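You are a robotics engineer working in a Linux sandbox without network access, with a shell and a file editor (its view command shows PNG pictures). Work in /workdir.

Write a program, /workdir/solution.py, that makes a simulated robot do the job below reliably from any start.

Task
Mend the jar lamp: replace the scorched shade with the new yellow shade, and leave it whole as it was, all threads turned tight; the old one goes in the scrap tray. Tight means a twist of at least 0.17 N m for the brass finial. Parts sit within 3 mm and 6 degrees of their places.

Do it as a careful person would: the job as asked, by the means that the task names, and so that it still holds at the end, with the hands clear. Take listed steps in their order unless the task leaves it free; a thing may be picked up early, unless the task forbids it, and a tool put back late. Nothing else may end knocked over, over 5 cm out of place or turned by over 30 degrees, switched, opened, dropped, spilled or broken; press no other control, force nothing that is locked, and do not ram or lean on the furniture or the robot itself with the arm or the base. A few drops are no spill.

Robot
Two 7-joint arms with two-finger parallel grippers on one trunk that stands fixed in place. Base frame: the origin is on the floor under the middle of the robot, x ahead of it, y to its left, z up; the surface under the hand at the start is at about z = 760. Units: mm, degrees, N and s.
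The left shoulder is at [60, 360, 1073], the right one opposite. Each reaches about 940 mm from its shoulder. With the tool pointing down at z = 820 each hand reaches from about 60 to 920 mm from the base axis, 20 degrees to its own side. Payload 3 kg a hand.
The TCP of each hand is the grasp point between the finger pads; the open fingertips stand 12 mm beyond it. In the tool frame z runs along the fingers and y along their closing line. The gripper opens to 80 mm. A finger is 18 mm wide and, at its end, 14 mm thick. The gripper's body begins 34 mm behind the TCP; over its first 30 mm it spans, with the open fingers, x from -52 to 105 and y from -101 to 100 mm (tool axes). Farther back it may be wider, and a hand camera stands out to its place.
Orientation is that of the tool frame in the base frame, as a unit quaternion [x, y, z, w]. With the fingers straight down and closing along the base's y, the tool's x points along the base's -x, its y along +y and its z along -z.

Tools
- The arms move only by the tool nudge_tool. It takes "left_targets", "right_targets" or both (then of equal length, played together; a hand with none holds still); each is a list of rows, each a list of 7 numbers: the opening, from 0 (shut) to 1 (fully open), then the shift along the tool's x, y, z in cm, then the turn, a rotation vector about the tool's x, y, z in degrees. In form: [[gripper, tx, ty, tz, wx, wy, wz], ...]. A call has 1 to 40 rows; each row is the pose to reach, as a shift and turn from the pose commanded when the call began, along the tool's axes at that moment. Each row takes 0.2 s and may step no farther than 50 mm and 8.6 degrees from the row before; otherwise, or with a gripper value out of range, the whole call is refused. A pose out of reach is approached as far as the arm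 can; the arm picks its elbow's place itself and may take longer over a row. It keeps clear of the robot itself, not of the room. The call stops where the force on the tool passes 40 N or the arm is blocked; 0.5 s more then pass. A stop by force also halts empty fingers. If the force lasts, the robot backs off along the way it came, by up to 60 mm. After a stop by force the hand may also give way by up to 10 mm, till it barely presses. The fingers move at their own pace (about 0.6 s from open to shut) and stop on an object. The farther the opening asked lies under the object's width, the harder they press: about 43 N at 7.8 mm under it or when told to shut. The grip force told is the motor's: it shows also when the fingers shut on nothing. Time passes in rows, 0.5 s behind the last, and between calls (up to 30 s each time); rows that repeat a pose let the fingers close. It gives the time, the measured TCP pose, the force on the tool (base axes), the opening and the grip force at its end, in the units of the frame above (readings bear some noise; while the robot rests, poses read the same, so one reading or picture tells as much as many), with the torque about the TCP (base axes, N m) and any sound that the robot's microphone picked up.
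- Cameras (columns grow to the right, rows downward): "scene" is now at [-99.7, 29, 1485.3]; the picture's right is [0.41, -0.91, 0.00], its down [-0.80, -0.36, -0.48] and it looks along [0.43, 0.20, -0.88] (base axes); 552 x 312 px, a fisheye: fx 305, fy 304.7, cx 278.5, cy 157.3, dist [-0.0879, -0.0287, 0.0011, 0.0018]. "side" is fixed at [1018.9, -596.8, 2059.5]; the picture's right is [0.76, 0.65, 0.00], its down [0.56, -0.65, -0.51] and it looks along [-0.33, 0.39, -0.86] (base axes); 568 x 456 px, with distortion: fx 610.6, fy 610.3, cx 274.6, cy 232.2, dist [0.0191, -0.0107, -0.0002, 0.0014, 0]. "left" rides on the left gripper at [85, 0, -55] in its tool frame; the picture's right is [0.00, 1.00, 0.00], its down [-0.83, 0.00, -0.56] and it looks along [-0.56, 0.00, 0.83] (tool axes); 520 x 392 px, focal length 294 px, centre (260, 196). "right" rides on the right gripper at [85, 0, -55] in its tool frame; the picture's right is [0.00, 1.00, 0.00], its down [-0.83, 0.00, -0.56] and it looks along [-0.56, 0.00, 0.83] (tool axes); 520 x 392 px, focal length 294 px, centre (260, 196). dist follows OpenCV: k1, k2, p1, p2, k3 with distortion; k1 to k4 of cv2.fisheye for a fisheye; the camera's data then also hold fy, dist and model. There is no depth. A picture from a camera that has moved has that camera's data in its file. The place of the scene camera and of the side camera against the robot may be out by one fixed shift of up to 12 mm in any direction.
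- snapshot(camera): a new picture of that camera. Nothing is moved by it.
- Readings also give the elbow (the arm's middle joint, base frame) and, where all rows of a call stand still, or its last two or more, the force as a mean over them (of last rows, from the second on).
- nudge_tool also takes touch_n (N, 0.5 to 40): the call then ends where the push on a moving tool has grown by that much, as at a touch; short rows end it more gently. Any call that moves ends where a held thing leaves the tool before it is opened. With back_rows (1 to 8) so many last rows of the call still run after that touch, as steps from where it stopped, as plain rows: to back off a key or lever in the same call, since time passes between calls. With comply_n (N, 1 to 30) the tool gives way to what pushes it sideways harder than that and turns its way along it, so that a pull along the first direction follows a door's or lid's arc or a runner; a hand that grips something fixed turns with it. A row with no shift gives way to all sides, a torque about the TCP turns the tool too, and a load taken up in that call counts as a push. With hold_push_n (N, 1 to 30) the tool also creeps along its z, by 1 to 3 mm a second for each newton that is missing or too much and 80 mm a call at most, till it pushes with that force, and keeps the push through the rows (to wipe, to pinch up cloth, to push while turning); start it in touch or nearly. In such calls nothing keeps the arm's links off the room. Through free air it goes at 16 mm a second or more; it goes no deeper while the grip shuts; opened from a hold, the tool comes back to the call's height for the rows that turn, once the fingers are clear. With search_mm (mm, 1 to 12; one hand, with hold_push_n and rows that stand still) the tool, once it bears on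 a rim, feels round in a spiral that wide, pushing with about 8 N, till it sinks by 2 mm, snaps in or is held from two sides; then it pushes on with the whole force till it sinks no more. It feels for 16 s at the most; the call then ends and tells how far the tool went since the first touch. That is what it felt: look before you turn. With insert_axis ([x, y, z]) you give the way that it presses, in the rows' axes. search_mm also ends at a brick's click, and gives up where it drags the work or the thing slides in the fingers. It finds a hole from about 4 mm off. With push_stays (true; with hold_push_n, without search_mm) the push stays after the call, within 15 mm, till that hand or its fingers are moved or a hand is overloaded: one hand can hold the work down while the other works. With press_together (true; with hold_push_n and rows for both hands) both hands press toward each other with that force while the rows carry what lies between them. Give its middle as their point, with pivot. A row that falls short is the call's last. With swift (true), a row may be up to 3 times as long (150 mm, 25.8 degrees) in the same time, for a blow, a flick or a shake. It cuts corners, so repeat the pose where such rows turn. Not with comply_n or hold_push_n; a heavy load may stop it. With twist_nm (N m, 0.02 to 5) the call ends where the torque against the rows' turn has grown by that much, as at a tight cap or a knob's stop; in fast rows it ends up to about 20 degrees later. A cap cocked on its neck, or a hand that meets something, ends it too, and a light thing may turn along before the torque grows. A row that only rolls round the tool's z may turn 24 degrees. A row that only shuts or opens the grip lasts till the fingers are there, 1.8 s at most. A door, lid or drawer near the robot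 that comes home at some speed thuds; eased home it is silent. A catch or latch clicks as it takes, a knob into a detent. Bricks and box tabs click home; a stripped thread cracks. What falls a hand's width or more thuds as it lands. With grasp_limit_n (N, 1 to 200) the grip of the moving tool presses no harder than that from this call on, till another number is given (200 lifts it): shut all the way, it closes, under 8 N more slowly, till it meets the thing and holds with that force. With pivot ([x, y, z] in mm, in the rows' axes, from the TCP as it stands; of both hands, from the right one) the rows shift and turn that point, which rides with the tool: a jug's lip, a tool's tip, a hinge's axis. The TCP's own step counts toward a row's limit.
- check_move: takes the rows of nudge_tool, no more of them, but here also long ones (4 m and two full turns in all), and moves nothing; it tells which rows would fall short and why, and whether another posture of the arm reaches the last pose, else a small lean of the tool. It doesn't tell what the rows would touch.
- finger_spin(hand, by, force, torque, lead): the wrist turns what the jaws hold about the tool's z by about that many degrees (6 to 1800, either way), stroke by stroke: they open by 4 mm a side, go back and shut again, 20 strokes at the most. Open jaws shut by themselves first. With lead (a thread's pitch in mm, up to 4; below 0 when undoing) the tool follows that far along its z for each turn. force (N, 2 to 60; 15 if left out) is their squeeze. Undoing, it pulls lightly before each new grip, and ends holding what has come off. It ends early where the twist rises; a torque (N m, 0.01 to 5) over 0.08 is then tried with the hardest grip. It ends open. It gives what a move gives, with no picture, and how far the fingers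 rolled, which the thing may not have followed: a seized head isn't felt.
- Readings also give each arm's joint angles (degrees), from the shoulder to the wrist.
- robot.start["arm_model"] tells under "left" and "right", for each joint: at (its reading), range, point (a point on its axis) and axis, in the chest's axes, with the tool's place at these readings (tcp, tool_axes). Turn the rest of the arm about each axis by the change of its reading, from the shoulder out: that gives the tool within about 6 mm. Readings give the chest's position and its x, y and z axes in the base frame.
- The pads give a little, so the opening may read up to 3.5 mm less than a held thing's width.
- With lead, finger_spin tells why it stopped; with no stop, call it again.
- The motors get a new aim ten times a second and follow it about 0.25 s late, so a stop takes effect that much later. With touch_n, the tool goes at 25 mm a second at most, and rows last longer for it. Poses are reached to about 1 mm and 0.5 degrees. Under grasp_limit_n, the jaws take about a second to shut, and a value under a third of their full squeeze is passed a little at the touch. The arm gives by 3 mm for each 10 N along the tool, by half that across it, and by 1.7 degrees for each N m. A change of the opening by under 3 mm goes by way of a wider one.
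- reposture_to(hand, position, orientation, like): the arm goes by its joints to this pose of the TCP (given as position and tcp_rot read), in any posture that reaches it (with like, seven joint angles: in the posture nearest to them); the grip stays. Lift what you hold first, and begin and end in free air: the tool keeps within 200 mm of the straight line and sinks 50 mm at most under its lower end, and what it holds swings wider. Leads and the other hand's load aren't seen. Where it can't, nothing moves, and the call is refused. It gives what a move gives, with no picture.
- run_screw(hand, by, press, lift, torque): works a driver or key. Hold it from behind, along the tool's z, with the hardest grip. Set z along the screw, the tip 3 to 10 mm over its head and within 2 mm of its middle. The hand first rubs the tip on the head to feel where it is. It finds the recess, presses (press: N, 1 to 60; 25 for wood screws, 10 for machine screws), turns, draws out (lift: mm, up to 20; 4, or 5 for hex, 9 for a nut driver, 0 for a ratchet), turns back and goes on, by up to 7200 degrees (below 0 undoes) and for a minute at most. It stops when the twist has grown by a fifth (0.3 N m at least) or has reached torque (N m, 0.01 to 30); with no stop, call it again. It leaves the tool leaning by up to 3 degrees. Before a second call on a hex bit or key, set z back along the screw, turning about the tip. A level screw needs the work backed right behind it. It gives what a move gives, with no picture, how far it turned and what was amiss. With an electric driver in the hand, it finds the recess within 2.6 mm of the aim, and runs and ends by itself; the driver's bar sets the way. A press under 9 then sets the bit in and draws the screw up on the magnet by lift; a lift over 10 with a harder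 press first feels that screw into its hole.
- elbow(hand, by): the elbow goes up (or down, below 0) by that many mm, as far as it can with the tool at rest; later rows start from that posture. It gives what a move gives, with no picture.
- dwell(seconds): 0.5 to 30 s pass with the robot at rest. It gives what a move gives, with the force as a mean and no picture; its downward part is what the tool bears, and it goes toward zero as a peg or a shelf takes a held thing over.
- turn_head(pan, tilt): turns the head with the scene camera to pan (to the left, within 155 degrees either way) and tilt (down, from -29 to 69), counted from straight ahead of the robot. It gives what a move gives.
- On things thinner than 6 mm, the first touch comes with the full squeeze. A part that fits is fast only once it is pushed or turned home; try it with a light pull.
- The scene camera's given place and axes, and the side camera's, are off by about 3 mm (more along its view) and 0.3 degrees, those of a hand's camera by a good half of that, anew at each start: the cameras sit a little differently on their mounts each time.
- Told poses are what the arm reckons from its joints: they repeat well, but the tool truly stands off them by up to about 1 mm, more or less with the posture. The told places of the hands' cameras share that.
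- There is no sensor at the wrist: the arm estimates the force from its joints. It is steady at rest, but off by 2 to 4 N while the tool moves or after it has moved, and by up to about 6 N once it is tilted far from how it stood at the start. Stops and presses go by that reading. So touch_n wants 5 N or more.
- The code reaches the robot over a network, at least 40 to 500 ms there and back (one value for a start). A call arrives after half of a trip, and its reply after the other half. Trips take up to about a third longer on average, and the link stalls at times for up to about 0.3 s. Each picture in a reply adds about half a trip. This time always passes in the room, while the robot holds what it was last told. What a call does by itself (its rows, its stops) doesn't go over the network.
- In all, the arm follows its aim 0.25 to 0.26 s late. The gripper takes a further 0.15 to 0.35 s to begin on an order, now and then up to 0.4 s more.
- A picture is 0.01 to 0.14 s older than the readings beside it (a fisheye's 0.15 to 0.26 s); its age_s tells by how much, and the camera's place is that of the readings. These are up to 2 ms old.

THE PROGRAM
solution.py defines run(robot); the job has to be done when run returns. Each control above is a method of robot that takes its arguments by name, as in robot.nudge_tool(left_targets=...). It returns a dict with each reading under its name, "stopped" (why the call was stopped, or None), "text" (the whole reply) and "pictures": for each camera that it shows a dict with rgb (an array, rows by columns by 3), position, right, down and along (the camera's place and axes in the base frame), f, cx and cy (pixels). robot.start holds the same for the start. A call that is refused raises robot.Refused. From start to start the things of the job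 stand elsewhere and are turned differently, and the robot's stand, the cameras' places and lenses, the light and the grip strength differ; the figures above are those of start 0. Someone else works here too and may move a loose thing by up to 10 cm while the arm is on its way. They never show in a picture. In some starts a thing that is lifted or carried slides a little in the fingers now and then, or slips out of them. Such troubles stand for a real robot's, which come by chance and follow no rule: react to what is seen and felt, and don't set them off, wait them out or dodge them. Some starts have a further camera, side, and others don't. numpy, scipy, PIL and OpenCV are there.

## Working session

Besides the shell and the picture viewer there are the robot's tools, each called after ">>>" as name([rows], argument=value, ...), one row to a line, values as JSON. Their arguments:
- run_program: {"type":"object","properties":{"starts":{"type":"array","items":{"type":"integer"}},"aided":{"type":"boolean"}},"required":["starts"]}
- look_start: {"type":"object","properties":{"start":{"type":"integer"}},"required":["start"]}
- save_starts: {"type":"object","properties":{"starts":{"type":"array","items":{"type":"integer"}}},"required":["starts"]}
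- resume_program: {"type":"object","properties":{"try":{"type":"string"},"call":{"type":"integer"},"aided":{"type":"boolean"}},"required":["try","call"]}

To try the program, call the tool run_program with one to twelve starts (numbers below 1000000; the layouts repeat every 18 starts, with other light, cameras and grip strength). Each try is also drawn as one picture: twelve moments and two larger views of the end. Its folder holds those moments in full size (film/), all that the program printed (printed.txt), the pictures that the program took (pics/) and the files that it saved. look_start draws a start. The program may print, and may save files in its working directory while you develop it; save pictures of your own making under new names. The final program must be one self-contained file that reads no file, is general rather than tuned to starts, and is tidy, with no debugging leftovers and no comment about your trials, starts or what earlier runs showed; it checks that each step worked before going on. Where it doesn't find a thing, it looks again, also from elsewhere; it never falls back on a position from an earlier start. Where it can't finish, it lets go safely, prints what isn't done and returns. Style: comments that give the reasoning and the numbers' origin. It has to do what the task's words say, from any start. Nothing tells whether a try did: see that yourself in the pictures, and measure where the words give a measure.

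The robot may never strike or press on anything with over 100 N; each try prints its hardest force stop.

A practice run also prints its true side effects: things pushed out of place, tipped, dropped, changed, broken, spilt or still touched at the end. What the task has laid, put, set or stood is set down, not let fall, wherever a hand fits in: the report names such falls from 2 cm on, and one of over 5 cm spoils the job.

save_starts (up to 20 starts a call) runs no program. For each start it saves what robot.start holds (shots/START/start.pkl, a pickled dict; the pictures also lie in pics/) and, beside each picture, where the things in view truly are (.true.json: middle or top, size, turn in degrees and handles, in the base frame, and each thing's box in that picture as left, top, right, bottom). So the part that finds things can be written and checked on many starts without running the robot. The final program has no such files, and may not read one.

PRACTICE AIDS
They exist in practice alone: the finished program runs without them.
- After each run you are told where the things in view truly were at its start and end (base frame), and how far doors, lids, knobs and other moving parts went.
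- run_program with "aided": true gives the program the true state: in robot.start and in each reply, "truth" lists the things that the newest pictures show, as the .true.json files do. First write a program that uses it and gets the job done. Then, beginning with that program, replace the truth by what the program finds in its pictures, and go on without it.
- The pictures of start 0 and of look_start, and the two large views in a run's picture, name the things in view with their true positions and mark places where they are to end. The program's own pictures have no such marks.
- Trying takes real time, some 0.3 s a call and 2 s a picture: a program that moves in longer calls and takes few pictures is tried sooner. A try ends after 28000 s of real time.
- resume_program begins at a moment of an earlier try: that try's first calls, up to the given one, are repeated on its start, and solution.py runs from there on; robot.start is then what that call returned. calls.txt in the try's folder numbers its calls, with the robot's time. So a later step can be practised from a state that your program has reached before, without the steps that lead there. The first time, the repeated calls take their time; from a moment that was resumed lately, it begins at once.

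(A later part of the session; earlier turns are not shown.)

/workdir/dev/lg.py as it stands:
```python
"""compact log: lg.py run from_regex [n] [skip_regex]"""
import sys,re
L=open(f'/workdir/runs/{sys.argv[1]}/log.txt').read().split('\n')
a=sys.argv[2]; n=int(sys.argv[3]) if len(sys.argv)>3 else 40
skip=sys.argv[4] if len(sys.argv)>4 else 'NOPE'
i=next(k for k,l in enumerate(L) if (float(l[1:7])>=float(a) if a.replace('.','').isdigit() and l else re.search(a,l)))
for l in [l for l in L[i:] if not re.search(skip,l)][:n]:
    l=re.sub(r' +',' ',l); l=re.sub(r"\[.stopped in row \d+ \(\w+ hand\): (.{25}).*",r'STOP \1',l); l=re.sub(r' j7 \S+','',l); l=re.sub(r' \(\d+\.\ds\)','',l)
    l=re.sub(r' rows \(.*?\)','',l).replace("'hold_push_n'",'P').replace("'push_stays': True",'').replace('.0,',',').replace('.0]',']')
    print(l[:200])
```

>>> run_program(starts=[306,307,308,309,311,312,315,317], aided=true)

```text
start 306: the program ran to its end; ended at 861 s after 511 calls; force stops 0; side effects: none; picture: runs/030_start306/film.png
truly, at the start (base frame, mm): blue jar lamp middle [601.0, -41.0, 849.0], turned -105.0 degrees; yellow shade middle [648.0, 373.0, 805.0], turned -134.0 degrees; brass finial middle [601.0, -41.0, 944.0], turned -105.0 degrees; scorched shade middle [601.0, -41.0, 890.0], turned -105.0 degrees; scrap tray top [611.0, -317.0, 764.0], turned -84.0 degrees; scrap tray middle [611.0, -317.0, 780.0], turned -84.0 degrees
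truly, at the end (base frame, mm): blue jar lamp middle [601.0, -42.0, 849.0], turned -104.0 degrees; yellow shade middle [601.0, -41.0, 890.0], turned 134.0 degrees; brass finial middle [601.0, -42.0, 944.0], turned -65.0 degrees; scorched shade middle [607.0, -318.0, 809.0], turned -150.0 degrees; scrap tray top [611.0, -317.0, 764.0], turned -84.0 degrees
truly, parts that move: peg lever turns from 0 (shut) to 15 (open) degrees: -0 at the start, -0 to -0 on the way, -0 at the end; peg lever turns from 0 (shut) to 15 (open) degrees: 7.3 at the start, 7.3 to 7.3 on the way, 7.3 at the end; peg lever turns from 0 (shut) to 15 (open) degrees: 7.3 at the start, 7.3 to 7.3 on the way, 7.3 at the end; peg lever turns from 0 (shut) to 15 (open) degrees: -0 at the start, -0 to -0 on the way, -0 at the end; peg lever turns from 0 (shut) to 15 (open) degrees: -0 at the start, -0 to 7.3 on the way, 7.3 at the end; peg lever turns from 0 (shut) to 15 (open) degrees: -0 at the start, -0 to -0 on the way, -0 at the end; peg lever turns from 0 (shut) to 15 (open) degrees: -0 at the start, -0 to -0 on the way, -0 at the end; peg lever turns from 0 (shut) to 15 (open) degrees: -0 at the start, -0 to -0 on the way, -0 at the end
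faults {}
Done: find the lamp, the yellow shade and the tray.
LAID 91
harness the finial lies where the fingers cannot get at it
harness the finial lies where the fingers cannot get at it
harness the finial lies where the fingers cannot get at it
harness the finial lies where the fingers cannot get at it
TOPPLED 91
Done: take the finial off.
Done: put the scorched shade in the tray.
Done: seat the yellow shade on the lamp.
Setback: the finial has been moved.
The finial stood a twist of 0.26 N m.
Done: screw the finial on tight.
Done: check the lamp.
calls 511 views 78 t 861.0

start 307: the program ran to its end; ended at 935 s after 734 calls; force stops 0; side effects: rp finial is still touched; picture: runs/030_start307/film.png
truly, at the start (base frame, mm): blue jar lamp middle [638.0, -61.0, 849.0], turned -84.0 degrees; yellow shade middle [540.0, 152.0, 805.0], turned 142.0 degrees; brass finial middle [638.0, -61.0, 944.0], turned -84.0 degrees; scorched shade middle [638.0, -61.0, 890.0], turned -84.0 degrees; scrap tray top [545.0, -354.0, 764.0], turned -99.0 degrees; scrap tray middle [545.0, -354.0, 780.0], turned -99.0 degrees
truly, at the end (base frame, mm): blue jar lamp middle [639.0, -61.0, 849.0], turned -84.0 degrees; yellow shade middle [639.0, -60.0, 890.0], turned 35.0 degrees; brass finial middle [719.0, -330.0, 969.0], turned 110.0 degrees; scorched shade middle [545.0, -355.0, 809.0], turned -45.0 degrees; scrap tray top [545.0, -354.0, 764.0], turned -99.0 degrees; clothes peg middle [764.0, -330.0, 765.0], turned 60.0 degrees; peg lever middle [771.0, -330.0, 765.0], turned to -0.0 degrees (shut 0.0, open 15.0); glue dish middle [810.0, -470.0, 777.0], turned -90.0 degrees; peg lever middle [846.0, -216.0, 774.0], turned to -0.0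 degrees (shut 0.0, open 15.0); clothes peg middle [840.0, -212.0, 774.0], turned 22.0 degrees; scrap tray middle [545.0, -354.0, 780.0], turned -99.0 degrees; clothes peg middle [769.0, -175.0, 765.0], turned 78.0 degrees; peg lever middle [776.0, -173.0, 765.0], turned to -0.0 degrees (shut 0.0, open 15.0); peg lever middle [838.0, -211.0, 765.0], turned to -0.0 degrees (shut 0.0, open 15.0); peg lever middle [865.0, -239.0, 765.0], turned to -0.0 degrees (shut 0.0, open 15.0); clothes peg middle [834.0, -205.0, 765.0], turned 0.0 degrees
truly, parts that move: peg lever turns from 0 (shut) to 15 (open) degrees: 7.3 at the start, 7.3 to 7.3 on the way, 7.3 at the end; peg lever turns from 0 (shut) to 15 (open) degrees: -0 at the start, -0 to -0 on the way, -0 at the end; peg lever turns from 0 (shut) to 15 (open) degrees: 7.3 at the start, 7.3 to 7.3 on the way, 7.3 at the end; peg lever turns from 0 (shut) to 15 (open) degrees: -0 at the start, -0 to -0 on the way, -0 at the end; peg lever turns from 0 (shut) to 15 (open) degrees: -0 at the start, -0 to -0 on the way, -0 at the end; peg lever turns from 0 (shut) to 15 (open) degrees: -0 at the start, -0 to -0 on the way, -0 at the end; peg lever turns from 0 (shut) to 15 (open) degrees: -0 at the start, -0 to -0 on the way, -0 at the end; peg lever turns from 0 (shut) to 15 (open) degrees: 7.3 at the start, 7.3 to 7.3 on the way, 7.3 at the end
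faults {}
Done: find the lamp, the yellow shade and the tray.
LAID 91
harness the finial lies where the fingers cannot get at it
harness the finial lies where the fingers cannot get at it
harness the finial lies where the fingers cannot get at it
harness the finial lies where the fingers cannot get at it
TOPPLED 91
Done: take the finial off.
Done: put the scorched shade in the tray.
Done: seat the yellow shade on the lamp.
Setback: the finial has been moved.
Setback: the finial does not stay standing.
Setback: the finial has left the fingers.
Setback: no spot was found for the finial.
Setback: no spot was found for the finial.
Setback: no spot was found for the finial.
Setback: no spot was found for the finial.
Setback: no spot was found for the finial.
Stopped, as no spot was found for the finial. Not done: screw the finial on tight; check the lamp.
Setback: no spot was found for the finial.
Setback: no spot was found for the finial.
Setback: no spot was found for the finial.
The hands could not be cleared, as no spot was found for the finial.
calls 734 views 122 t 934.9

start 308: the program ran to its end; ended at 726 s after 541 calls; force stops 0; side effects: none; picture: runs/030_start308/film.png
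truly, at the start (base frame, mm): blue jar lamp middle [553.0, 173.0, 849.0], turned -56.0 degrees; yellow shade middle [507.0, 404.0, 805.0], turned -95.0 degrees; brass finial middle [553.0, 173.0, 944.0], turned -56.0 degrees; scorched shade middle [553.0, 173.0, 890.0], turned -56.0 degrees; scrap tray top [543.0, -253.0, 764.0], turned -82.0 degrees; clothes peg middle [857.0, 11.0, 910.0], turned 16.0 degrees; scrap tray middle [543.0, -253.0, 780.0], turned -82.0 degrees; peg lever middle [862.0, 6.0, 907.0], turned to 7.3 degrees (shut 0.0, open 15.0); clothes peg middle [719.0, -125.0, 765.0], turned 78.0 degrees; clothes peg middle [912.0, -141.0, 939.0], turned 26.0 degrees; peg lever middle [913.0, -135.0, 934.0], turned to 7.3 degrees (shut 0.0, open 15.0); peg lever middle [726.0, -123.0, 765.0], turned to -0.0 degrees (shut 0.0, open 15.0)
truly, at the end (base frame, mm): blue jar lamp middle [552.0, 173.0, 849.0], turned -57.0 degrees; yellow shade middle [553.0, 175.0, 890.0], turned -177.0 degrees; brass finial middle [552.0, 173.0, 944.0], turned 26.0 degrees; scorched shade middle [540.0, -252.0, 809.0], turned -150.0 degrees; scrap tray top [543.0, -253.0, 764.0], turned -82.0 degrees
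truly, parts that move: peg lever turns from 0 (shut) to 15 (open) degrees: 7.3 at the start, 7.3 to 7.3 on the way, 7.3 at the end; peg lever turns from 0 (shut) to 15 (open) degrees: 7.3 at the start, 7.3 to 7.3 on the way, 7.3 at the end; peg lever turns from 0 (shut) to 15 (open) degrees: -0 at the start, -0 to -0 on the way, -0 at the end; peg lever turns from 0 (shut) to 15 (open) degrees: 7.3 at the start, 7.3 to 7.3 on the way, 7.3 at the end; peg lever turns from 0 (shut) to 15 (open) degrees: -0 at the start, -0 to -0 on the way, -0 at the end; peg lever turns from 0 (shut) to 15 (open) degrees: -0 at the start, -0 to -0 on the way, -0 at the end; peg lever turns from 0 (shut) to 15 (open) degrees: 7.3 at the start, 7.3 to 7.3 on the way, 7.3 at the end; peg lever turns from 0 (shut) to 15 (open) degrees: -0 at the start, -0 to -0 on the way, -0 at the end
faults {}
Done: find the lamp, the yellow shade and the tray.
LAID 91
harness the finial lies where the fingers cannot get at it
harness the finial lies where the fingers cannot get at it
harness the finial lies where the fingers cannot get at it
harness the finial lies where the fingers cannot get at it
TOPPLED 91
Done: take the finial off.
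Done: put the scorched shade in the tray.
Done: seat the yellow shade on the lamp.
The finial stood a twist of 0.35 N m.
Done: screw the finial on tight.
Done: check the lamp.
calls 541 views 78 t 726.2

start 309: the program ran to its end; ended at 756 s after 577 calls; force stops 0; side effects: none; picture: runs/030_start309/film.png
truly, at the start (base frame, mm): blue jar lamp middle [505.0, 131.0, 849.0], turned -95.0 degrees; yellow shade middle [607.0, 374.0, 805.0], turned -32.0 degrees; brass finial middle [505.0, 131.0, 944.0], turned -95.0 degrees; scorched shade middle [505.0, 131.0, 890.0], turned -95.0 degrees; scrap tray top [575.0, -190.0, 764.0], turned -113.0 degrees; scrap tray middle [575.0, -190.0, 780.0], turned -113.0 degrees; clothes peg middle [769.0, -125.0, 765.0], turned 78.0 degrees; clothes peg middle [907.0, 11.0, 910.0], turned 16.0 degrees; peg lever middle [776.0, -123.0, 765.0], turned to -0.0 degrees (shut 0.0, open 15.0); peg lever middle [912.0, 6.0, 907.0], turned to 7.3 degrees (shut 0.0, open 15.0); clothes peg middle [962.0, -141.0, 939.0], turned 26.0 degrees; peg lever middle [963.0, -135.0, 934.0], turned to 7.3 degrees (shut 0.0, open 15.0); clothes peg middle [764.0, -280.0, 765.0], turned 60.0 degrees; clothes peg middle [840.0, -162.0, 774.0], turned 22.0 degrees; peg lever middle [846.0, -166.0, 774.0], turned to -0.0 degrees (shut 0.0, open 15.0); peg lever middle [771.0, -280.0, 765.0], turned to -0.0 degrees (shut 0.0, open 15.0)
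truly, at the end (base frame, mm): blue jar lamp middle [505.0, 131.0, 849.0], turned -95.0 degrees; yellow shade middle [505.0, 132.0, 890.0], turned 144.0 degrees; brass finial middle [505.0, 131.0, 944.0], turned -30.0 degrees; scorched shade middle [573.0, -192.0, 809.0], turned -150.0 degrees; scrap tray top [575.0, -190.0, 764.0], turned -113.0 degrees
truly, parts that move: peg lever turns from 0 (shut) to 15 (open) degrees: -0 at the start, -0 to -0 on the way, -0 at the end; peg lever turns from 0 (shut) to 15 (open) degrees: 7.3 at the start, 7.3 to 7.3 on the way, 7.3 at the end; peg lever turns from 0 (shut) to 15 (open) degrees: 7.3 at the start, 7.3 to 7.3 on the way, 7.3 at the end; peg lever turns from 0 (shut) to 15 (open) degrees: -0 at the start, -0 to -0 on the way, -0 at the end; peg lever turns from 0 (shut) to 15 (open) degrees: -0 at the start, -0 to -0 on the way, -0 at the end; peg lever turns from 0 (shut) to 15 (open) degrees: 7.3 at the start, 7.3 to 7.3 on the way, 7.3 at the end; peg lever turns from 0 (shut) to 15 (open) degrees: -0 at the start, -0 to -0 on the way, -0 at the end; kit box lid turns from 0 (shut) to 170 (open) degrees: 0 at the start, 0 to 0 on the way, 0 at the end
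faults {}
Done: find the lamp, the yellow shade and the tray.
LAID 91
TOPPLED 145
Done: take the finial off.
Done: put the scorched shade in the tray.
Done: seat the yellow shade on the lamp.
The finial stood a twist of 0.34 N m.
Done: screw the finial on tight.
Done: check the lamp.
calls 577 views 76 t 755.9

start 311: the program ran to its end; ended at 737 s after 488 calls; force stops 0; side effects: none; picture: runs/030_start311/film.png
truly, at the start (base frame, mm): blue jar lamp middle [631.0, 14.0, 849.0], turned -109.0 degrees; yellow shade middle [584.0, 277.0, 805.0], turned 73.0 degrees; brass finial middle [631.0, 14.0, 944.0], turned -109.0 degrees; scorched shade middle [631.0, 14.0, 890.0], turned -109.0 degrees; scrap tray top [604.0, -232.0, 764.0], turned -168.0 degrees; scrap tray middle [604.0, -232.0, 780.0], turned -168.0 degrees; clothes peg middle [907.0, -139.0, 910.0], turned 16.0 degrees; clothes peg middle [769.0, -275.0, 765.0], turned 78.0 degrees; peg lever middle [912.0, -144.0, 907.0], turned to 7.3 degrees (shut 0.0, open 15.0); peg lever middle [776.0, -273.0, 765.0], turned to -0.0 degrees (shut 0.0, open 15.0)
truly, at the end (base frame, mm): blue jar lamp middle [631.0, 14.0, 849.0], turned -109.0 degrees; yellow shade middle [631.0, 15.0, 890.0], turned 10.0 degrees; brass finial middle [631.0, 14.0, 944.0], turned -16.0 degrees; scorched shade middle [604.0, -232.0, 809.0], turned -150.0 degrees; scrap tray top [604.0, -232.0, 764.0], turned -168.0 degrees
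truly, parts that move: peg lever turns from 0 (shut) to 15 (open) degrees: 7.3 at the start, 7.3 to 7.3 on the way, 7.3 at the end; peg lever turns from 0 (shut) to 15 (open) degrees: -0 at the start, -0 to -0 on the way, -0 at the end; peg lever turns from 0 (shut) to 15 (open) degrees: 7.3 at the start, 7.3 to 7.3 on the way, 7.3 at the end; peg lever turns from 0 (shut) to 15 (open) degrees: -0 at the start, -0 to -0 on the way, -0 at the end; kit box lid turns from 0 (shut) to 170 (open) degrees: 0 at the start, 0 to 0 on the way, 0 at the end; peg lever turns from 0 (shut) to 15 (open) degrees: -0 at the start, -0 to -0 on the way, -0 at the end; peg lever turns from 0 (shut) to 15 (open) degrees: -0 at the start, -0 to -0 on the way, -0 at the end; peg lever turns from 0 (shut) to 15 (open) degrees: -0 at the start, -0 to -0 on the way, -0 at the end
faults {}
Done: find the lamp, the yellow shade and the tray.
LAID 91
harness the finial lies where the fingers cannot get at it
harness the finial lies where the fingers cannot get at it
harness the finial lies where the fingers cannot get at it
harness the finial lies where the fingers cannot get at it
TOPPLED 91
Done: take the finial off.
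Done: put the scorched shade in the tray.
Done: seat the yellow shade on the lamp.
The finial stood a twist of 0.27 N m.
Done: screw the finial on tight.
Done: check the lamp.
calls 488 views 73 t 736.4

start 312: the program ran to its end; ended at 1025 s after 677 calls; force stops 0; side effects: none; picture: runs/030_start312/film.png
truly, at the start (base frame, mm): blue jar lamp middle [583.0, 39.0, 849.0], turned -164.0 degrees; yellow shade middle [546.0, 240.0, 805.0], turned -119.0 degrees; brass finial middle [583.0, 39.0, 944.0], turned -164.0 degrees; scorched shade middle [583.0, 39.0, 890.0], turned -164.0 degrees; scrap tray top [592.0, -289.0, 764.0], turned -71.0 degrees; scrap tray middle [592.0, -289.0, 780.0], turned -71.0 degrees; clothes peg middle [764.0, -330.0, 765.0], turned 60.0 degrees; peg lever middle [771.0, -330.0, 765.0], turned to -0.0 degrees (shut 0.0, open 15.0); clothes peg middle [962.0, -191.0, 939.0], turned 26.0 degrees; peg lever middle [963.0, -185.0, 934.0], turned to 7.3 degrees (shut 0.0, open 15.0); clothes peg middle [769.0, -175.0, 765.0], turned 78.0 degrees; peg lever middle [776.0, -173.0, 765.0], turned to -0.0 degrees (shut 0.0, open 15.0); nozzle cap middle [972.0, 243.0, 934.0], turned -63.0 degrees; clothes peg middle [840.0, -212.0, 774.0], turned 22.0 degrees; peg lever middle [846.0, -216.0, 774.0], turned to -0.0 degrees (shut 0.0, open 15.0)
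truly, at the end (base frame, mm): blue jar lamp middle [582.0, 39.0, 849.0], turned -164.0 degrees; yellow shade middle [582.0, 39.0, 890.0], turned 75.0 degrees; brass finial middle [582.0, 39.0, 944.0], turned -115.0 degrees; scorched shade middle [592.0, -289.0, 809.0], turned -150.0 degrees; scrap tray top [592.0, -289.0, 764.0], turned -71.0 degrees
truly, parts that move: peg lever turns from 0 (shut) to 15 (open) degrees: -0 at the start, -0 to -0 on the way, -0 at the end; peg lever turns from 0 (shut) to 15 (open) degrees: 7.3 at the start, 7.3 to 7.3 on the way, 7.3 at the end; peg lever turns from 0 (shut) to 15 (open) degrees: -0 at the start, -0 to -0 on the way, -0 at the end; peg lever turns from 0 (shut) to 15 (open) degrees: -0 at the start, -0 to -0 on the way, -0 at the end; peg lever turns from 0 (shut) to 15 (open) degrees: 7.3 at the start, 7.3 to 7.3 on the way, 7.3 at the end; peg lever turns from 0 (shut) to 15 (open) degrees: 7.3 at the start, 7.3 to 7.3 on the way, 7.3 at the end; peg lever turns from 0 (shut) to 15 (open) degrees: -0 at the start, -0 to -0 on the way, -0 at the end; lamp switch turns from -11 (shut) to 11 (open) degrees: -11 at the start, -11 to -11 on the way, -11 at the end
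faults {}
Done: find the lamp, the yellow shade and the tray.
LAID 91
harness the finial lies where the fingers cannot get at it
harness the finial lies where the fingers cannot get at it
harness the finial lies where the fingers cannot get at it
harness the finial lies where the fingers cannot get at it
TOPPLED 91
Done: take the finial off.
Done: put the scorched shade in the tray.
Setback: the yellow shade did not come down onto its place.
Done: seat the yellow shade on the lamp.
The finial stood a twist of 0.39 N m.
Done: screw the finial on tight.
Done: check the lamp.
calls 677 views 131 t 1024.7

start 315: the program ran to its end; ended at 748 s after 588 calls; force stops 0; side effects: none; picture: runs/030_start315/film.png
truly, at the start (base frame, mm): blue jar lamp middle [573.0, 141.0, 849.0], turned -101.0 degrees; yellow shade middle [569.0, 340.0, 805.0], turned -168.0 degrees; brass finial middle [573.0, 141.0, 944.0], turned -101.0 degrees; scorched shade middle [573.0, 141.0, 890.0], turned -101.0 degrees; scrap tray top [539.0, -321.0, 764.0], turned -121.0 degrees; tucking tool middle [736.0, 269.0, 765.0], turned -65.0 degrees; clothes peg middle [857.0, 11.0, 910.0], turned 16.0 degrees; peg lever middle [862.0, 6.0, 907.0], turned to 7.3 degrees (shut 0.0, open 15.0); double-sided tape roll middle [750.0, 470.0, 766.0], turned -90.0 degrees; nozzle cap middle [922.0, 293.0, 934.0], turned -63.0 degrees; clothes peg middle [913.0, -141.0, 939.0], turned 26.0 degrees; peg lever middle [914.0, -135.0, 934.0], turned to 7.3 degrees (shut 0.0, open 15.0); clothes peg middle [719.0, -125.0, 765.0], turned 78.0 degrees; peg lever middle [726.0, -123.0, 765.0], turned to -0.0 degrees (shut 0.0, open 15.0)
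truly, at the end (base frame, mm): blue jar lamp middle [574.0, 141.0, 849.0], turned -101.0 degrees; yellow shade middle [575.0, 142.0, 890.0], turned 137.0 degrees; brass finial middle [574.0, 141.0, 944.0], turned -157.0 degrees; scorched shade middle [536.0, -323.0, 809.0], turned -29.0 degrees; scrap tray top [539.0, -321.0, 764.0], turned -121.0 degrees
truly, parts that move: peg lever turns from 0 (shut) to 15 (open) degrees: 7.3 at the start, 7.3 to 7.3 on the way, 7.3 at the end; peg lever turns from 0 (shut) to 15 (open) degrees: 7.3 at the start, 7.3 to 7.3 on the way, 7.3 at the end; peg lever turns from 0 (shut) to 15 (open) degrees: -0 at the start, -0 to -0 on the way, -0 at the end; peg lever turns from 0 (shut) to 15 (open) degrees: 7.3 at the start, 7.3 to 7.3 on the way, 7.3 at the end; peg lever turns from 0 (shut) to 15 (open) degrees: -0 at the start, -0 to -0 on the way, -0 at the end; peg lever turns from 0 (shut) to 15 (open) degrees: -0 at the start, -0 to -0 on the way, -0 at the end; peg lever turns from 0 (shut) to 15 (open) degrees: -0 at the start, -0 to -0 on the way, -0 at the end; peg lever turns from 0 (shut) to 15 (open) degrees: -0 at the start, -0 to -0 on the way, -0 at the end
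faults {}
Done: find the lamp, the yellow shade and the tray.
LAID 91
harness the finial lies where the fingers cannot get at it
harness the finial lies where the fingers cannot get at it
harness the finial lies where the fingers cannot get at it
harness the finial lies where the fingers cannot get at it
TOPPLED 91
Done: take the finial off.
Done: put the scorched shade in the tray.
Done: seat the yellow shade on the lamp.
The finial stood a twist of 0.49 N m.
Done: screw the finial on tight.
Done: check the lamp.
calls 588 views 98 t 748.4

start 317: the program ran to its end; ended at 660 s after 480 calls; force stops 0; side effects: none; picture: runs/030_start317/film.png
truly, at the start (base frame, mm): blue jar lamp middle [615.0, 48.0, 849.0], turned -98.0 degrees; yellow shade middle [651.0, 369.0, 805.0], turned 132.0 degrees; brass finial middle [615.0, 48.0, 944.0], turned -98.0 degrees; scorched shade middle [615.0, 48.0, 890.0], turned -98.0 degrees; scrap tray top [651.0, -291.0, 764.0], turned -75.0 degrees; scrap tray middle [651.0, -291.0, 780.0], turned -75.0 degrees
truly, at the end (base frame, mm): blue jar lamp middle [617.0, 48.0, 849.0], turned -96.0 degrees; yellow shade middle [617.0, 48.0, 890.0], turned 22.0 degrees; brass finial middle [617.0, 48.0, 944.0], turned -37.0 degrees; scorched shade middle [650.0, -293.0, 809.0], turned -150.0 degrees; scrap tray top [651.0, -291.0, 764.0], turned -75.0 degrees
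truly, parts that move: peg lever turns from 0 (shut) to 15 (open) degrees: -0 at the start, -0 to -0 on the way, -0 at the end; peg lever turns from 0 (shut) to 15 (open) degrees: 7.3 at the start, 7.3 to 7.3 on the way, 7.3 at the end; peg lever turns from 0 (shut) to 15 (open) degrees: 7.3 at the start, 7.3 to 7.3 on the way, 7.3 at the end; peg lever turns from 0 (shut) to 15 (open) degrees: -0 at the start, -0 to -0 on the way, -0 at the end; peg lever turns from 0 (shut) to 15 (open) degrees: -0 at the start, -0 to -0 on the way, -0 at the end; lamp switch turns from -11 (shut) to 11 (open) degrees: -11 at the start, -11 to -11 on the way, -11 at the end; peg lever turns from 0 (shut) to 15 (open) degrees: -0 at the start, -0 to 7.3 on the way, 7.3 at the end; peg lever turns from 0 (shut) to 15 (open) degrees: -0 at the start, -0 to -0 on the way, -0 at the end
faults {}
Done: find the lamp, the yellow shade and the tray.
LAID 91
harness the finial lies where the fingers cannot get at it
harness the finial lies where the fingers cannot get at it
harness the finial lies where the fingers cannot get at it
harness the finial lies where the fingers cannot get at it
TOPPLED 91
Done: take the finial off.
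Done: put the scorched shade in the tray.
Setback: the yellow shade has been moved.
Done: seat the yellow shade on the lamp.
The finial stood a twist of 0.29 N m.
Done: screw the finial on tight.
Done: check the lamp.
calls 480 views 70 t 659.8
```

```bash
cd /workdir && python3 dev/lg.py 030_start307 '>> fasten_finial' 230 'snapshot|#|>> see_held|settle_shade|find_finial_on|free_spot' | cut -c1-190
```

```text
[ 331.5] >> fasten_finial
[ 331.5] >> fit_new_shade
[ 331.5] >> inspect right yellow shade
[ 341.2] >> spot_shade yellow shade
[ 341.2] >> bring_finial right
[ 341.2] >> fetch_finial right
[ 341.2] >> pick_finial
[ 341.2] >> inspect_finial
[ 341.2] >> look_for_finial 
[ 346] find_finial 0.68 (724.1,-271,772.3) yaw -151.1 tilt 90.0 | 0.65 (724.4,-271.2,772.3) yaw 48.9 tilt 90.0 | 0.55 (730.5,-252.1,760.0) yaw 0.6 tilt 0.0
[ 358] settle_finial 0.70 (723.7,-270.8,772.3) yaw -122.4 tilt 90.0
[ 362] TRUTH brass finial ([735, -257, 772], -41, 91)
[ 363.4] TRUTH brass finial ([735, -257, 808], -41, 92)
[ 363.4] >> put_finial_down right
[ 363.4] spot (730,-265,760.0)
[ 365.3] TRUTH brass finial ([735, -258, 961], -41, 92)
[ 366.2] TRUTH brass finial ([726, -271, 960], -40, 91)
[ 367.3] TRUTH brass finial ([726, -271, 959], -40, 91)
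[ 367.3] find_finial_in_hand (715.6,-284.8,959.5) yaw -151.1 tilt 90.7
[ 367.3] held (-24.6,-0,-4.7) yaw -173.1 tilt 90.7
[ 372.2] TRUTH brass finial ([735, -264, 942], 104, 87)
[ 374] TRUTH brass finial ([735, -264, 792], 105, 86)
[ 376.2] TRUTH brass finial ([735, -266, 772], 105, 86)
[ 377.4] TRUTH brass finial ([735, -266, 772], 104, 86)
[ 377.4] >> release right 
[ 378.5] TRUTH brass finial ([733, -265, 772], 95, 91)
[ 379.7] >> pick_finial
[ 379.7] >> inspect_finial
[ 379.7] >> look_for_finial 
[ 384.8] find_finial 0.60 (749.5,-262.7,772.3) yaw 41.9 tilt 90.0 | 0.58 (749.6,-264.1,772.2) yaw 16.6 tilt 90.0 | 0.50 (734.9,-265.4,760.0) yaw -2.5 tilt 0.0
[ 394.2] settle_finial 0.74 (750.6,-262.9,772.3) yaw 179.8 tilt 90.0
[ 398.7] TRUTH brass finial ([733, -266, 772], 95, 91)
[ 400.1] TRUTH brass finial ([741, -264, 807], 95, 91)
[ 400.1] >> put_finial_down right
[ 400.1] spot (730,-265,760.0)
[ 402.1] TRUTH brass finial ([740, -263, 960], 95, 91)
[ 406.6] TRUTH brass finial ([725, -271, 961], -63, 104)
[ 407.7] TRUTH brass finial ([725, -272, 961], -63, 104)
[ 407.7] find_finial_in_hand (714.9,-285.1,964.9) yaw -126.0 tilt 103.5
[ 407.7] held (-24.5,0.1,-0.3) yaw 179.6 tilt 103.2
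[ 412.9] TRUTH brass finial ([733, -265, 942], 100, 88)
[ 414.7] TRUTH brass finial ([735, -264, 792], 102, 88)
[ 417] TRUTH brass finial ([735, -264, 772], 101, 88)
[ 418.1] TRUTH brass finial ([736, -264, 772], 101, 88)
[ 418.1] >> release right 
[ 419.1] TRUTH brass finial ([735, -264, 772], 95, 91)
[ 420.2] >> pick_finial
[ 420.2] >> inspect_finial
[ 420.2] >> look_for_finial 
[ 425.6] find_finial 0.52 (736.6,-264.6,760.0) yaw -2.8 tilt 0.0 | 0.51 (751.9,-266.4,772.2) yaw 177.9 tilt 90.0 | 0.51 (750.8,-258.7,772.2) yaw 8.0 tilt 90.0
[ 439.8] settle_finial -0.64 (741,-256.4,760.0) yaw -2.4 tilt 0.0
[ 439.8] !! pick_finial Setback the finial has been moved
[ 439.8] !! fetch_finial Setback the finial has been moved
[ 439.8] !! bring_finial Setback the finial has been moved
[ 439.8] !! fasten_finial Setback the finial has been moved
[ 439.8] >> recover
[ 439.8] >> put_down
[ 443.1] >> fasten_finial
[ 443.1] >> fit_new_shade
[ 443.1] >> inspect right yellow shade
[ 446.6] >> spot_shade yellow shade
[ 446.6] >> bring_finial right
[ 446.6] >> fetch_finial right
[ 446.6] >> pick_finial
[ 446.6] >> inspect_finial
[ 446.6] >> look_for_finial 
[ 451.6] find_finial 0.72 (751.6,-262.6,772.3) yaw 175.5 tilt 90.0 | 0.71 (751.6,-262.8,772.3) yaw 176.4 tilt 90.0 | 0.56 (742.5,-267.6,790.8) yaw -10.1 tilt 143.0
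[ 463.2] settle_finial 0.75 (751.5,-262.6,772.3) yaw -173.6 tilt 90.0
[ 468.6] TRUTH brass finial ([744, -262, 807], 95, 91)
[ 468.6] >> put_finial_down right
[ 468.6] spot (730,-265,760.0)
[ 470.6] TRUTH brass finial ([744, -263, 960], 95, 91)
[ 472.9] TRUTH brass finial ([734, -258, 963], 115, 106)
[ 474] TRUTH brass finial ([734, -259, 963], 115, 106)
[ 474] find_finial_in_hand (743.5,-245.9,966.9) yaw 50.6 tilt 105.4
[ 474] held (23.6,0.2,1.6) yaw -1.2 tilt 105.6
[ 475.8] TRUTH brass finial ([733, -263, 943], 151, 86)
[ 477.8] TRUTH brass finial ([733, -262, 793], 152, 86)
[ 480.3] TRUTH brass finial ([733, -263, 772], 152, 86)
[ 481.4] TRUTH brass finial ([732, -263, 772], 152, 86)
[ 481.4] >> release right 
[ 482.5] TRUTH brass finial ([732, -264, 773], 141, 91)
[ 483.7] >> pick_finial
[ 483.7] >> inspect_finial
[ 483.7] >> look_for_finial 
[ 488.4] find_finial 0.77 (742,-250.4,772.3) yaw -138.8 tilt 90.0 | 0.75 (742,-250.4,772.2) yaw 79.5 tilt 90.0 | 0.69 (736.5,-257.5,790.8) yaw 56.8 tilt 143.0
[ 496.3] settle_finial 0.77 (741.3,-250.4,772.3) yaw -116.1 tilt 90.0
[ 500.3] TRUTH brass finial ([732, -264, 772], 141, 91)
[ 501.7] TRUTH brass finial ([731, -263, 809], 141, 91)
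[ 501.7] >> put_finial_down right
[ 501.7] spot (730,-265,760.0)
[ 503.7] TRUTH brass finial ([731, -264, 960], 141, 91)
[ 504.4] TRUTH brass finial ([736, -258, 960], 141, 91)
[ 505.5] TRUTH brass finial ([735, -258, 961], 141, 91)
[ 505.5] find_finial_in_hand (745.1,-244.4,960.7) yaw 51.2 tilt 90.8
[ 505.5] held (25.4,0.1,-4.7) yaw -9.8 tilt 90.8
[ 507.1] TRUTH brass finial ([733, -262, 943], 137, 86)
[ 509.8] TRUTH brass finial ([733, -264, 792], 138, 85)
[ 512.2] TRUTH brass finial ([733, -263, 772], 138, 85)
[ 513.3] TRUTH brass finial ([734, -263, 772], 138, 85)
[ 513.3] >> release right 
[ 514.4] TRUTH brass finial ([733, -264, 773], 126, 91)
[ 515.9] >> pick_finial
[ 515.9] >> inspect_finial
[ 515.9] >> look_for_finial 
[ 519.6] find_finial 0.74 (745.7,-253.6,772.3) yaw -141.7 tilt 90.0 | 0.64 (738.4,-258.7,790.8) yaw 42.7 tilt 143.0 | 0.61 (723.2,-272.2,760.0) yaw -0.7 tilt 0.0
[ 525.6] settle_finial 0.75 (745.4,-253.6,772.3) yaw -138.3 tilt 90.0
[ 529.6] TRUTH brass finial ([733, -264, 772], 126, 91)
[ 530.9] TRUTH brass finial ([732, -264, 808], 126, 91)
[ 530.9] >> put_finial_down right
[ 530.9] spot (730,-265,760.0)
[ 532.9] TRUTH brass finial ([731, -263, 960], 126, 91)
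[ 533.9] TRUTH brass finial ([736, -259, 959], 140, 91)
[ 534.9] find_finial_in_hand (745.1,-245.1,958.3) yaw 42.6 tilt 90.2
[ 534.9] held (25.2,0.4,-5.6) yaw 30.1 tilt 90.2
[ 536.8] TRUTH brass finial ([733, -263, 943], 138, 85)
[ 538.8] TRUTH brass finial ([732, -262, 792], 137, 85)
[ 541.2] TRUTH brass finial ([733, -263, 772], 137, 85)
[ 542.4] TRUTH brass finial ([733, -263, 772], 136, 86)
[ 542.4] >> release right 
[ 543.3] TRUTH brass finial ([732, -264, 772], 125, 91)
[ 545.2] >> pick_finial
[ 545.2] >> inspect_finial
[ 545.2] >> look_for_finial 
[ 549.5] find_finial 0.78 (745.3,-253.9,772.3) yaw -145.1 tilt 90.0 | 0.76 (745.6,-254,772.3) yaw -156.9 tilt 90.0 | 0.66 (738.2,-258.9,790.8) yaw 41.7 tilt 143.0
[ 558.1] settle_finial 0.76 (744.4,-253.6,772.3) yaw -140.8 tilt 90.0
[ 563.5] TRUTH brass finial ([731, -264, 808], 125, 91)
[ 563.5] >> put_finial_down right
[ 563.5] spot (730,-265,760.0)
[ 565.5] TRUTH brass finial ([732, -264, 959], 125, 91)
[ 566.6] TRUTH brass finial ([735, -258, 960], 140, 91)
[ 567.7] TRUTH brass finial ([735, -258, 960], 140, 92)
[ 567.7] find_finial_in_hand (744.2,-244.3,960.0) yaw 81.8 tilt 90.7
[ 567.7] held (24.6,0.3,-5.2) yaw 28.8 tilt 90.7
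[ 569.4] TRUTH brass finial ([733, -264, 942], 137, 85)
[ 571.1] TRUTH brass finial ([733, -262, 792], 137, 85)
[ 573.6] TRUTH brass finial ([735, -263, 772], 136, 86)
[ 574.7] TRUTH brass finial ([734, -263, 772], 136, 85)
[ 574.7] >> release right 
[ 575.9] TRUTH brass finial ([733, -264, 773], 125, 91)
[ 577.2] >> pick_finial
[ 577.2] >> inspect_finial
[ 577.2] >> look_for_finial 
[ 580.8] find_finial 0.76 (746.6,-253.4,772.3) yaw -148.4 tilt 90.0 | 0.64 (723.7,-272,760.0) yaw -1.6 tilt 0.0 | 0.62 (739.5,-259.3,790.8) yaw 34.8 tilt 143.0
[ 586.9] settle_finial 0.75 (746.1,-253.2,772.3) yaw -139.9 tilt 90.0
[ 591.5] TRUTH brass finial ([733, -263, 772], 125, 91)
[ 592.8] TRUTH brass finial ([734, -263, 808], 125, 91)
[ 592.8] >> put_finial_down right
[ 592.8] spot (730,-265,760.0)
[ 594.8] TRUTH brass finial ([736, -261, 958], 128, 90)
[ 596] TRUTH brass finial ([737, -255, 958], 143, 90)
[ 597] find_finial_in_hand (745.6,-243.8,954.0) yaw -127.5 tilt 75.3
[ 597] held (26.3,0,-10.9) yaw 179.9 tilt 75.2
[ 598.4] TRUTH brass finial ([734, -261, 944], 124, 100)
[ 600.4] TRUTH brass finial ([734, -260, 791], 124, 100)
[ 602.6] TRUTH brass finial ([734, -261, 774], 125, 100)
[ 603.7] TRUTH brass finial ([734, -261, 774], 126, 99)
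[ 603.7] >> release right 
[ 604.7] TRUTH brass finial ([735, -259, 773], 140, 91)
[ 606] !! fetch_finial Setback the finial does not stay standing
[ 606] !! bring_finial Setback the finial does not stay standing
[ 606] !! fasten_finial Setback the finial does not stay standing
[ 606] >> recover
[ 606] >> put_down
[ 609.2] >> fasten_finial
[ 609.2] >> fit_new_shade
[ 609.2] >> inspect right yellow shade
[ 612.9] >> spot_shade yellow shade
[ 612.9] >> bring_finial right
[ 612.9] >> fetch_finial right
[ 612.9] >> pick_finial
[ 612.9] >> inspect_finial
[ 612.9] >> look_for_finial 
[ 617.9] find_finial 0.76 (745.4,-246,772.3) yaw -115.4 tilt 90.0 | 0.75 (745.7,-246,772.3) yaw -110.9 tilt 90.0 | 0.68 (738,-251.7,790.8) yaw 64.9 tilt 143.0
[ 624] settle_finial 0.77 (745.2,-245.7,772.3) yaw -60.3 tilt 90.0
[ 628.1] TRUTH brass finial ([734, -259, 772], 141, 91)
[ 629.5] TRUTH brass finial ([740, -251, 808], 141, 91)
[ 629.5] >> put_finial_down right
[ 629.5] spot (730,-265,760.0)
[ 631.5] TRUTH brass finial ([740, -251, 960], 141, 91)
[ 632.6] TRUTH brass finial ([735, -259, 963], 115, 106)
[ 633.7] find_finial_in_hand (744.5,-246,967.1) yaw 52.2 tilt 105.8
[ 633.7] held (23.4,0.1,1.8) yaw -0.8 tilt 106.1
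[ 635.3] TRUTH brass finial ([732, -263, 942], 154, 85)
[ 637] TRUTH brass finial ([732, -262, 793], 154, 85)
[ 639.5] TRUTH brass finial ([732, -263, 772], 155, 84)
[ 640.6] >> release right 
[ 641.7] TRUTH brass finial ([731, -264, 773], 141, 91)
[ 642.9] >> pick_finial
[ 642.9] >> inspect_finial
[ 642.9] >> look_for_finial 
[ 647.1] find_finial 0.76 (741.5,-250.3,772.3) yaw 143.8 tilt 90.0 | 0.76 (741.5,-250.4,772.2) yaw 125.9 tilt 90.0 | 0.70 (736.1,-257.5,790.8) yaw 56.7 tilt 143.0
[ 653.2] settle_finial 0.75 (741.2,-250.5,772.3) yaw 42.9 tilt 90.0
[ 657.2] TRUTH brass finial ([731, -264, 772], 141, 91)
[ 658.6] TRUTH brass finial ([730, -265, 809], 141, 91)
[ 658.6] >> put_finial_down right
[ 658.6] spot (730,-265,760.0)
[ 660.6] TRUTH brass finial ([730, -265, 960], 141, 92)
[ 661.3] TRUTH brass finial ([734, -259, 959], 140, 92)
[ 662.4] TRUTH brass finial ([734, -259, 960], 140, 92)
[ 662.4] find_finial_in_hand (743.8,-245.6,959.3) yaw 45.8 tilt 90.9
[ 662.4] held (24.3,0.3,-4.9) yaw -0.6 tilt 91.0
[ 664] TRUTH brass finial ([733, -263, 943], 137, 86)
[ 666] TRUTH brass finial ([733, -264, 793], 136, 86)
[ 668.4] TRUTH brass finial ([733, -263, 772], 136, 86)
[ 669.5] >> release right 
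[ 670.6] TRUTH brass finial ([732, -264, 772], 125, 91)
[ 671.8] >> pick_finial
[ 671.8] >> inspect_finial
[ 671.8] >> look_for_finial 
[ 675.4] find_finial 0.76 (745.8,-254.3,772.3) yaw -148.8 tilt 90.0 | 0.64 (738.4,-259.8,790.8) yaw 38.7 tilt 143.0 | 0.63 (738.6,-260.1,790.8) yaw 35.8 tilt 143.0
[ 681.8] settle_finial 0.77 (744.7,-254.1,772.3) yaw -139.1 tilt 90.0
[ 687.1] TRUTH brass finial ([732, -264, 808], 125, 91)
[ 687.1] >> put_finial_down right
[ 687.1] spot (730,-265,760.0)
[ 689.3] TRUTH brass finial ([731, -263, 959], 125, 91)
[ 690.4] TRUTH brass finial ([736, -258, 960], 142, 91)
[ 691.5] find_finial_in_hand (745.2,-245,959.8) yaw -13.5 tilt 90.2
[ 691.5] held (25,0.3,-5.3) yaw -29.0 tilt 90.7
[ 693.1] TRUTH brass finial ([734, -263, 942], 138, 86)
[ 695] TRUTH brass finial ([732, -262, 792], 138, 85)
[ 697.4] TRUTH brass finial ([733, -263, 772], 138, 86)
[ 698.5] TRUTH brass finial ([733, -263, 772], 137, 86)
[ 698.5] >> release right 
[ 699.6] TRUTH brass finial ([732, -263, 773], 126, 91)
[ 700.9] >> pick_finial
[ 700.9] >> inspect_finial
[ 700.9] >> look_for_finial 
[ 704.6] find_finial 0.76 (745.8,-252.7,772.3) yaw -138.3 tilt 90.0 | 0.65 (738.4,-258.2,790.8) yaw 41.8 tilt 143.0 | 0.64 (739,-259.1,790.8) yaw 35.3 tilt 143.0
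[ 711] settle_finial 0.74 (745.4,-253.4,772.3) yaw -143.2 tilt 90.0
```

```bash
cd /workdir && python3 dev/lg.py 030_start307 '704' 110 'snapshot|>> see_held|settle_shade|find_finial_on|free_spot' | cut -c1-190
```

```text
[ 704.6] find_finial 0.76 (745.8,-252.7,772.3) yaw -138.3 tilt 90.0 | 0.65 (738.4,-258.2,790.8) yaw 41.8 tilt 143.0 | 0.64 (739,-259.1,790.8) yaw 35.3 tilt 143.0
[ 709.9] #509 r 4 -> (727,-268,813.3) yaw 39.2 tilt 0.1 F (0.2,-3,-0.8) Tz 0.07 w 39.7 0.1 
[ 711] settle_finial 0.74 (745.4,-253.4,772.3) yaw -143.2 tilt 90.0
[ 711.8] #512 r 1 -> (725.9,-268.8,808.2) yaw 39.2 tilt 0.3 F (0.4,-3.2,-0.5) Tz 0.08 w 39.7 0.1 
[ 713.8] #513 r 7 {'touch_n': 6.0} -> (725.5,-268.3,778.1) yaw 38.8 tilt 0.3 F (0.8,-1.5,0.2) Tz 0.17 w 39.7 0.1 
[ 715] #514 r 1 -> (725.5,-268.5,778.0) yaw 38.8 tilt 0.3 F (1,-1.8,0.1) Tz 0.1 w 23.7 42.3 
[ 715] TRUTH brass finial ([732, -263, 772], 126, 91)
[ 716.3] #515 r 4 -> (724.9,-268.2,813.5) yaw 38.8 tilt 0.4 F (1.4,-2.1,-2.0) Tz 0.04 w 0.0 32.8 
[ 716.3] TRUTH brass finial ([731, -268, 777], 77, 145)
[ 716.3] !! pick_finial Setback the finial has left the fingers
[ 716.3] !! fetch_finial Setback the finial has left the fingers
[ 716.3] !! bring_finial Setback the finial has left the fingers
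[ 716.3] !! fasten_finial Setback the finial has left the fingers
[ 716.3] >> recover
[ 716.3] >> put_down
[ 717.5] #516 r 1 -> (724.9,-268.3,813.6) yaw 38.8 tilt 0.4 F (1.3,-1.7,-1.9) Tz 0.03 w 22.1 0.1 
[ 720.8] #517 r 14 -> (724.7,-268.1,1014.9) yaw 38.8 tilt 0.4 F (0.3,-2.6,-0.5) Tz 0.19 w 22.1 0.1 
[ 720.8] >> fasten_finial
[ 720.8] >> fit_new_shade
[ 720.8] >> inspect right yellow shade
[ 722.8] #518 r 6 -> (639.7,-60.7,1015.1) yaw 38.8 tilt 0.2 F (1.5,-1.1,0.5) Tz 0.09 w 22.1 0.1 
[ 723.6] #519 r 1 -> (637.9,-60.6,995.1) yaw 38.8 tilt 0.1 F (1.8,-2.7,1.8) Tz 0.12 w 22.1 0.1 
[ 724.6] >> spot_shade yellow shade
[ 724.6] >> bring_finial right
[ 724.6] >> fetch_finial right
[ 724.6] >> pick_finial
[ 724.6] >> inspect_finial
[ 724.6] >> look_for_finial 
[ 725.7] #522 r 1 -> (638.3,-61.3,1015.2) yaw 38.8 tilt 0.1 F (-1.2,-1.2,0.4) Tz 0.1 w 22.1 0.1 
[ 727.5] #523 r 6 -> (720.2,-263.7,1014.1) yaw 23.9 tilt 0.3 F (-1.7,1.2,0.5) Tz 0.04 w 22.1 0.2 
[ 728.4] #524 r 2 -> (719.4,-262.6,959.3) yaw 24.0 tilt 0.1 F (0.9,-1.5,-0.1) Tz 0.08 w 22.1 0.1 
[ 729.5] find_finial 0.62 (740.5,-267.3,790.8) yaw 9.7 tilt 143.0 | 0.61 (749.1,-265.8,772.3) yaw -160.0 tilt 90.0 | 0.60 (748.8,-264.2,772.3) yaw -175.5 tilt 90.0
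[ 734.5] #528 r 1 -> (719.3,-263,959.4) yaw 23.9 tilt 0.1 F (0.2,-1.4,0.6) Tz 0.06 w 40.0 0.1 
[ 735.8] #529 r 4 -> (735.9,-268.6,811.0) yaw 9.9 tilt 15.1 F (-1.3,1.3,-1.4) Tz 0.1 w 40.0 0.1 
[ 736.9] settle_finial 0.72 (740.3,-267.1,790.8) yaw 9.0 tilt 143.0
[ 737.7] #532 r 1 -> (734.2,-267.5,805.7) yaw 9.2 tilt 15.1 F (0.1,-0.5,-1.3) Tz 0.05 w 40.0 0.1 
[ 739.7] #533 r 7 {'touch_n': 6.0} -> (727.4,-269.7,776.2) yaw 10.0 tilt 15.1 F (-0.7,-0.8,-0.7) Tz 0.1 w 40.0 0.0 
[ 740.8] #534 r 1 -> (727.1,-269.7,776.2) yaw 10.0 tilt 14.9 F (-0.5,-1.4,0.1) Tz 0.05 w 23.7 42.0 
[ 740.8] TRUTH brass finial ([731, -269, 777], 76, 145)
[ 742.2] #535 r 4 -> (736.6,-268,811.1) yaw 10.0 tilt 14.9 F (-1.1,-0.5,-3.4) Tz 0.1 w 23.7 42.1 
[ 742.2] TRUTH brass finial ([740, -268, 812], 76, 145)
[ 742.2] >> put_finial_down right
[ 742.2] spot (730,-265,760.0)
[ 744.2] #536 r 7 -> (736.5,-268.1,965.0) yaw 10.0 tilt 14.9 F (-0.3,-1.1,-2.2) Tz 0.02 w 23.7 42.2 
[ 744.2] TRUTH brass finial ([741, -267, 967], 76, 148)
[ 746.3] #537 r 8 -> (730.3,-264.8,965.4) yaw 52.9 tilt 0.3 F (0.4,-2.3,-1.8) Tz 0.04 w 23.7 42.2 
[ 746.3] TRUTH brass finial ([733, -262, 968], 117, 163)
[ 747.4] TRUTH brass finial ([733, -261, 968], 117, 163)
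[ 747.4] find_finial_in_hand (735,-257.3,982.5) yaw 51.9 tilt 172.3
[ 747.4] held (8.8,0.3,17.3) yaw -1.0 tilt 172.1
[ 747.4] spot (715,-510,760.0)
[ 748.5] #540 r 1 -> (729.9,-264.9,978.3) yaw 52.7 tilt 0.3 F (1,-2,-1.7) Tz 0.06 w 23.7 41.6 
[ 748.5] TRUTH brass finial ([733, -262, 981], 117, 163)
[ 751.1] #541 r 10 -> (716.3,-509.8,980.9) yaw 32.5 tilt 0.2 F (0,-2.6,-1.4) Tz 0.0 w 23.7 41.7 
[ 751.1] TRUTH brass finial ([720, -508, 984], 96, 163)
[ 751.1] TRUTH glue brush ([772, -621, 764], 10, 0)
[ 751.1] TRUTH water bowl ([750, -724, 783], -90, 0)
[ 751.1] TRUTH sponge ([880, -725, 776], None, None)
[ 751.8] #542 r 1 -> (715.3,-509.4,965.1) yaw 32.0 tilt 0.3 F (0,-1.8,0.5) Tz 0.04 w 23.7 41.8 
[ 751.8] TRUTH brass finial ([719, -507, 968], 96, 163)
[ 752.9] TRUTH brass finial ([719, -508, 968], 96, 163)
[ 752.9] TRUTH crumpled backing paper ([985, -635, 769], -90, 0)
[ 752.9] find_finial_in_hand (722.5,-505.1,982.3) yaw 31.1 tilt 171.5
[ 752.9] held (8.7,-0,17.4) yaw -0.9 tilt 171.7
[ 752.9] spot (615,-570,760.0)
[ 754] #545 r 1 -> (715.1,-510.2,978.1) yaw 32.0 tilt 0.3 F (0.5,-1.3,-3.1) Tz 0.14 w 23.7 41.7 
[ 754] TRUTH brass finial ([719, -508, 981], 96, 163)
[ 755.6] #546 r 5 -> (614.9,-569.7,979.2) yaw 24.2 tilt 0.0 F (1.2,-1.5,-1.3) Tz -0.07 w 23.7 41.9 
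[ 755.6] TRUTH brass finial ([619, -568, 983], 88, 163)
[ 756.3] #547 r 1 -> (615.2,-569.5,965.8) yaw 24.4 tilt 0.2 F (1.5,-2.1,-1.0) Tz 0.12 w 23.7 41.4 
[ 756.3] TRUTH brass finial ([619, -568, 969], 88, 163)
[ 757.4] find_finial_in_hand (623,-566.1,983.5) yaw 23.5 tilt 171.4
[ 757.4] held (8.8,0,18.1) yaw -0.9 tilt 171.3
[ 757.4] spot (720,-410,760.0)
[ 758.5] #550 r 1 -> (614.9,-570,978.5) yaw 24.2 tilt 0.1 F (-0.3,-2.3,-3.7) Tz 0.14 w 23.7 42.5 
[ 758.5] TRUTH brass finial ([619, -568, 982], 88, 163)
[ 760.7] #551 r 8 -> (719.9,-409.9,979.8) yaw 40.9 tilt 0.1 F (0.9,-2.8,-1.6) Tz 0.19 w 23.7 42.3 
[ 760.7] TRUTH brass finial ([723, -407, 983], 105, 163)
[ 761.4] #552 r 1 -> (720.4,-409.8,965.1) yaw 40.7 tilt 0.1 F (-0.6,-2.6,-1.4) Tz 0.15 w 23.7 41.6 
[ 761.4] TRUTH brass finial ([724, -407, 968], 105, 163)
[ 762.5] find_finial_in_hand (726.9,-404.3,982.7) yaw 40.0 tilt 170.8
[ 762.5] held (8.7,-0.1,18.0) yaw -0.8 tilt 170.9
[ 762.5] spot (715,-335,760.0)
[ 763.7] #555 r 1 -> (720.4,-410,978.7) yaw 40.7 tilt 0.1 F (2.4,-2.6,-3.3) Tz 0.18 w 23.7 41.8 
[ 763.7] TRUTH brass finial ([724, -407, 982], 105, 163)
[ 765] #556 r 4 -> (715.2,-335.7,979.8) yaw 47.1 tilt 0.4 F (1.4,-2.7,-0.8) Tz 0.15 w 23.7 42.6 
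[ 765] TRUTH brass finial ([718, -333, 983], 111, 163)
[ 765.8] #557 r 1 -> (714.5,-333.6,965.2) yaw 47.1 tilt 0.5 F (1.2,-1.6,0.4) Tz 0.16 w 23.7 42.2 
[ 765.8] TRUTH brass finial ([718, -331, 968], 111, 162)
[ 766.8] find_finial_in_hand (720.7,-327.4,983.3) yaw 46.3 tilt 170.6
[ 766.8] held (8.7,0,18.3) yaw -0.9 tilt 171.0
[ 766.8] !! put_finial_down Setback no spot was found for the finial
[ 766.8] !! fetch_finial Setback no spot was found for the finial
[ 766.8] !! bring_finial Setback no spot was found for the finial
[ 766.8] !! fasten_finial Setback no spot was found for the finial
[ 766.8] >> recover
[ 766.8] >> put_down
[ 766.8] >> put_finial_down right
[ 766.8] spot (730,-265,760.0)
[ 768] #560 r 1 -> (714.7,-334.3,978.7) yaw 47.1 tilt 0.5 F (0.8,-2.2,-1.3) Tz 0.01 w 23.7 42.3 
[ 768] TRUTH brass finial ([718, -331, 982], 111, 162)
[ 769.1] #561 r 3 -> (730.1,-265,979.1) yaw 52.9 tilt 0.4 F (0.2,-3.5,-0.1) Tz 0.02 w 23.7 42.0 
[ 769.1] TRUTH brass finial ([733, -262, 982], 117, 163)
[ 769.9] #562 r 1 -> (730,-264.4,965.4) yaw 53.0 tilt 0.1 F (1.2,-0.9,-0.1) Tz 0.18 w 23.7 41.7 
[ 769.9] TRUTH brass finial ([733, -261, 968], 117, 163)
[ 770.9] find_finial_in_hand (735.2,-257.6,982.6) yaw 52.0 tilt 170.7
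[ 770.9] held (8.7,0.1,17.6) yaw -1.0 tilt 170.8
[ 770.9] spot (715,-510,760.0)
[ 772] #565 r 1 -> (730,-264.5,978.9) yaw 53.0 tilt 0.1 F (1.3,-3.6,-1.7) Tz 0.17 w 23.7 42.0 
[ 772] TRUTH brass finial ([733, -261, 982], 117, 163)
```

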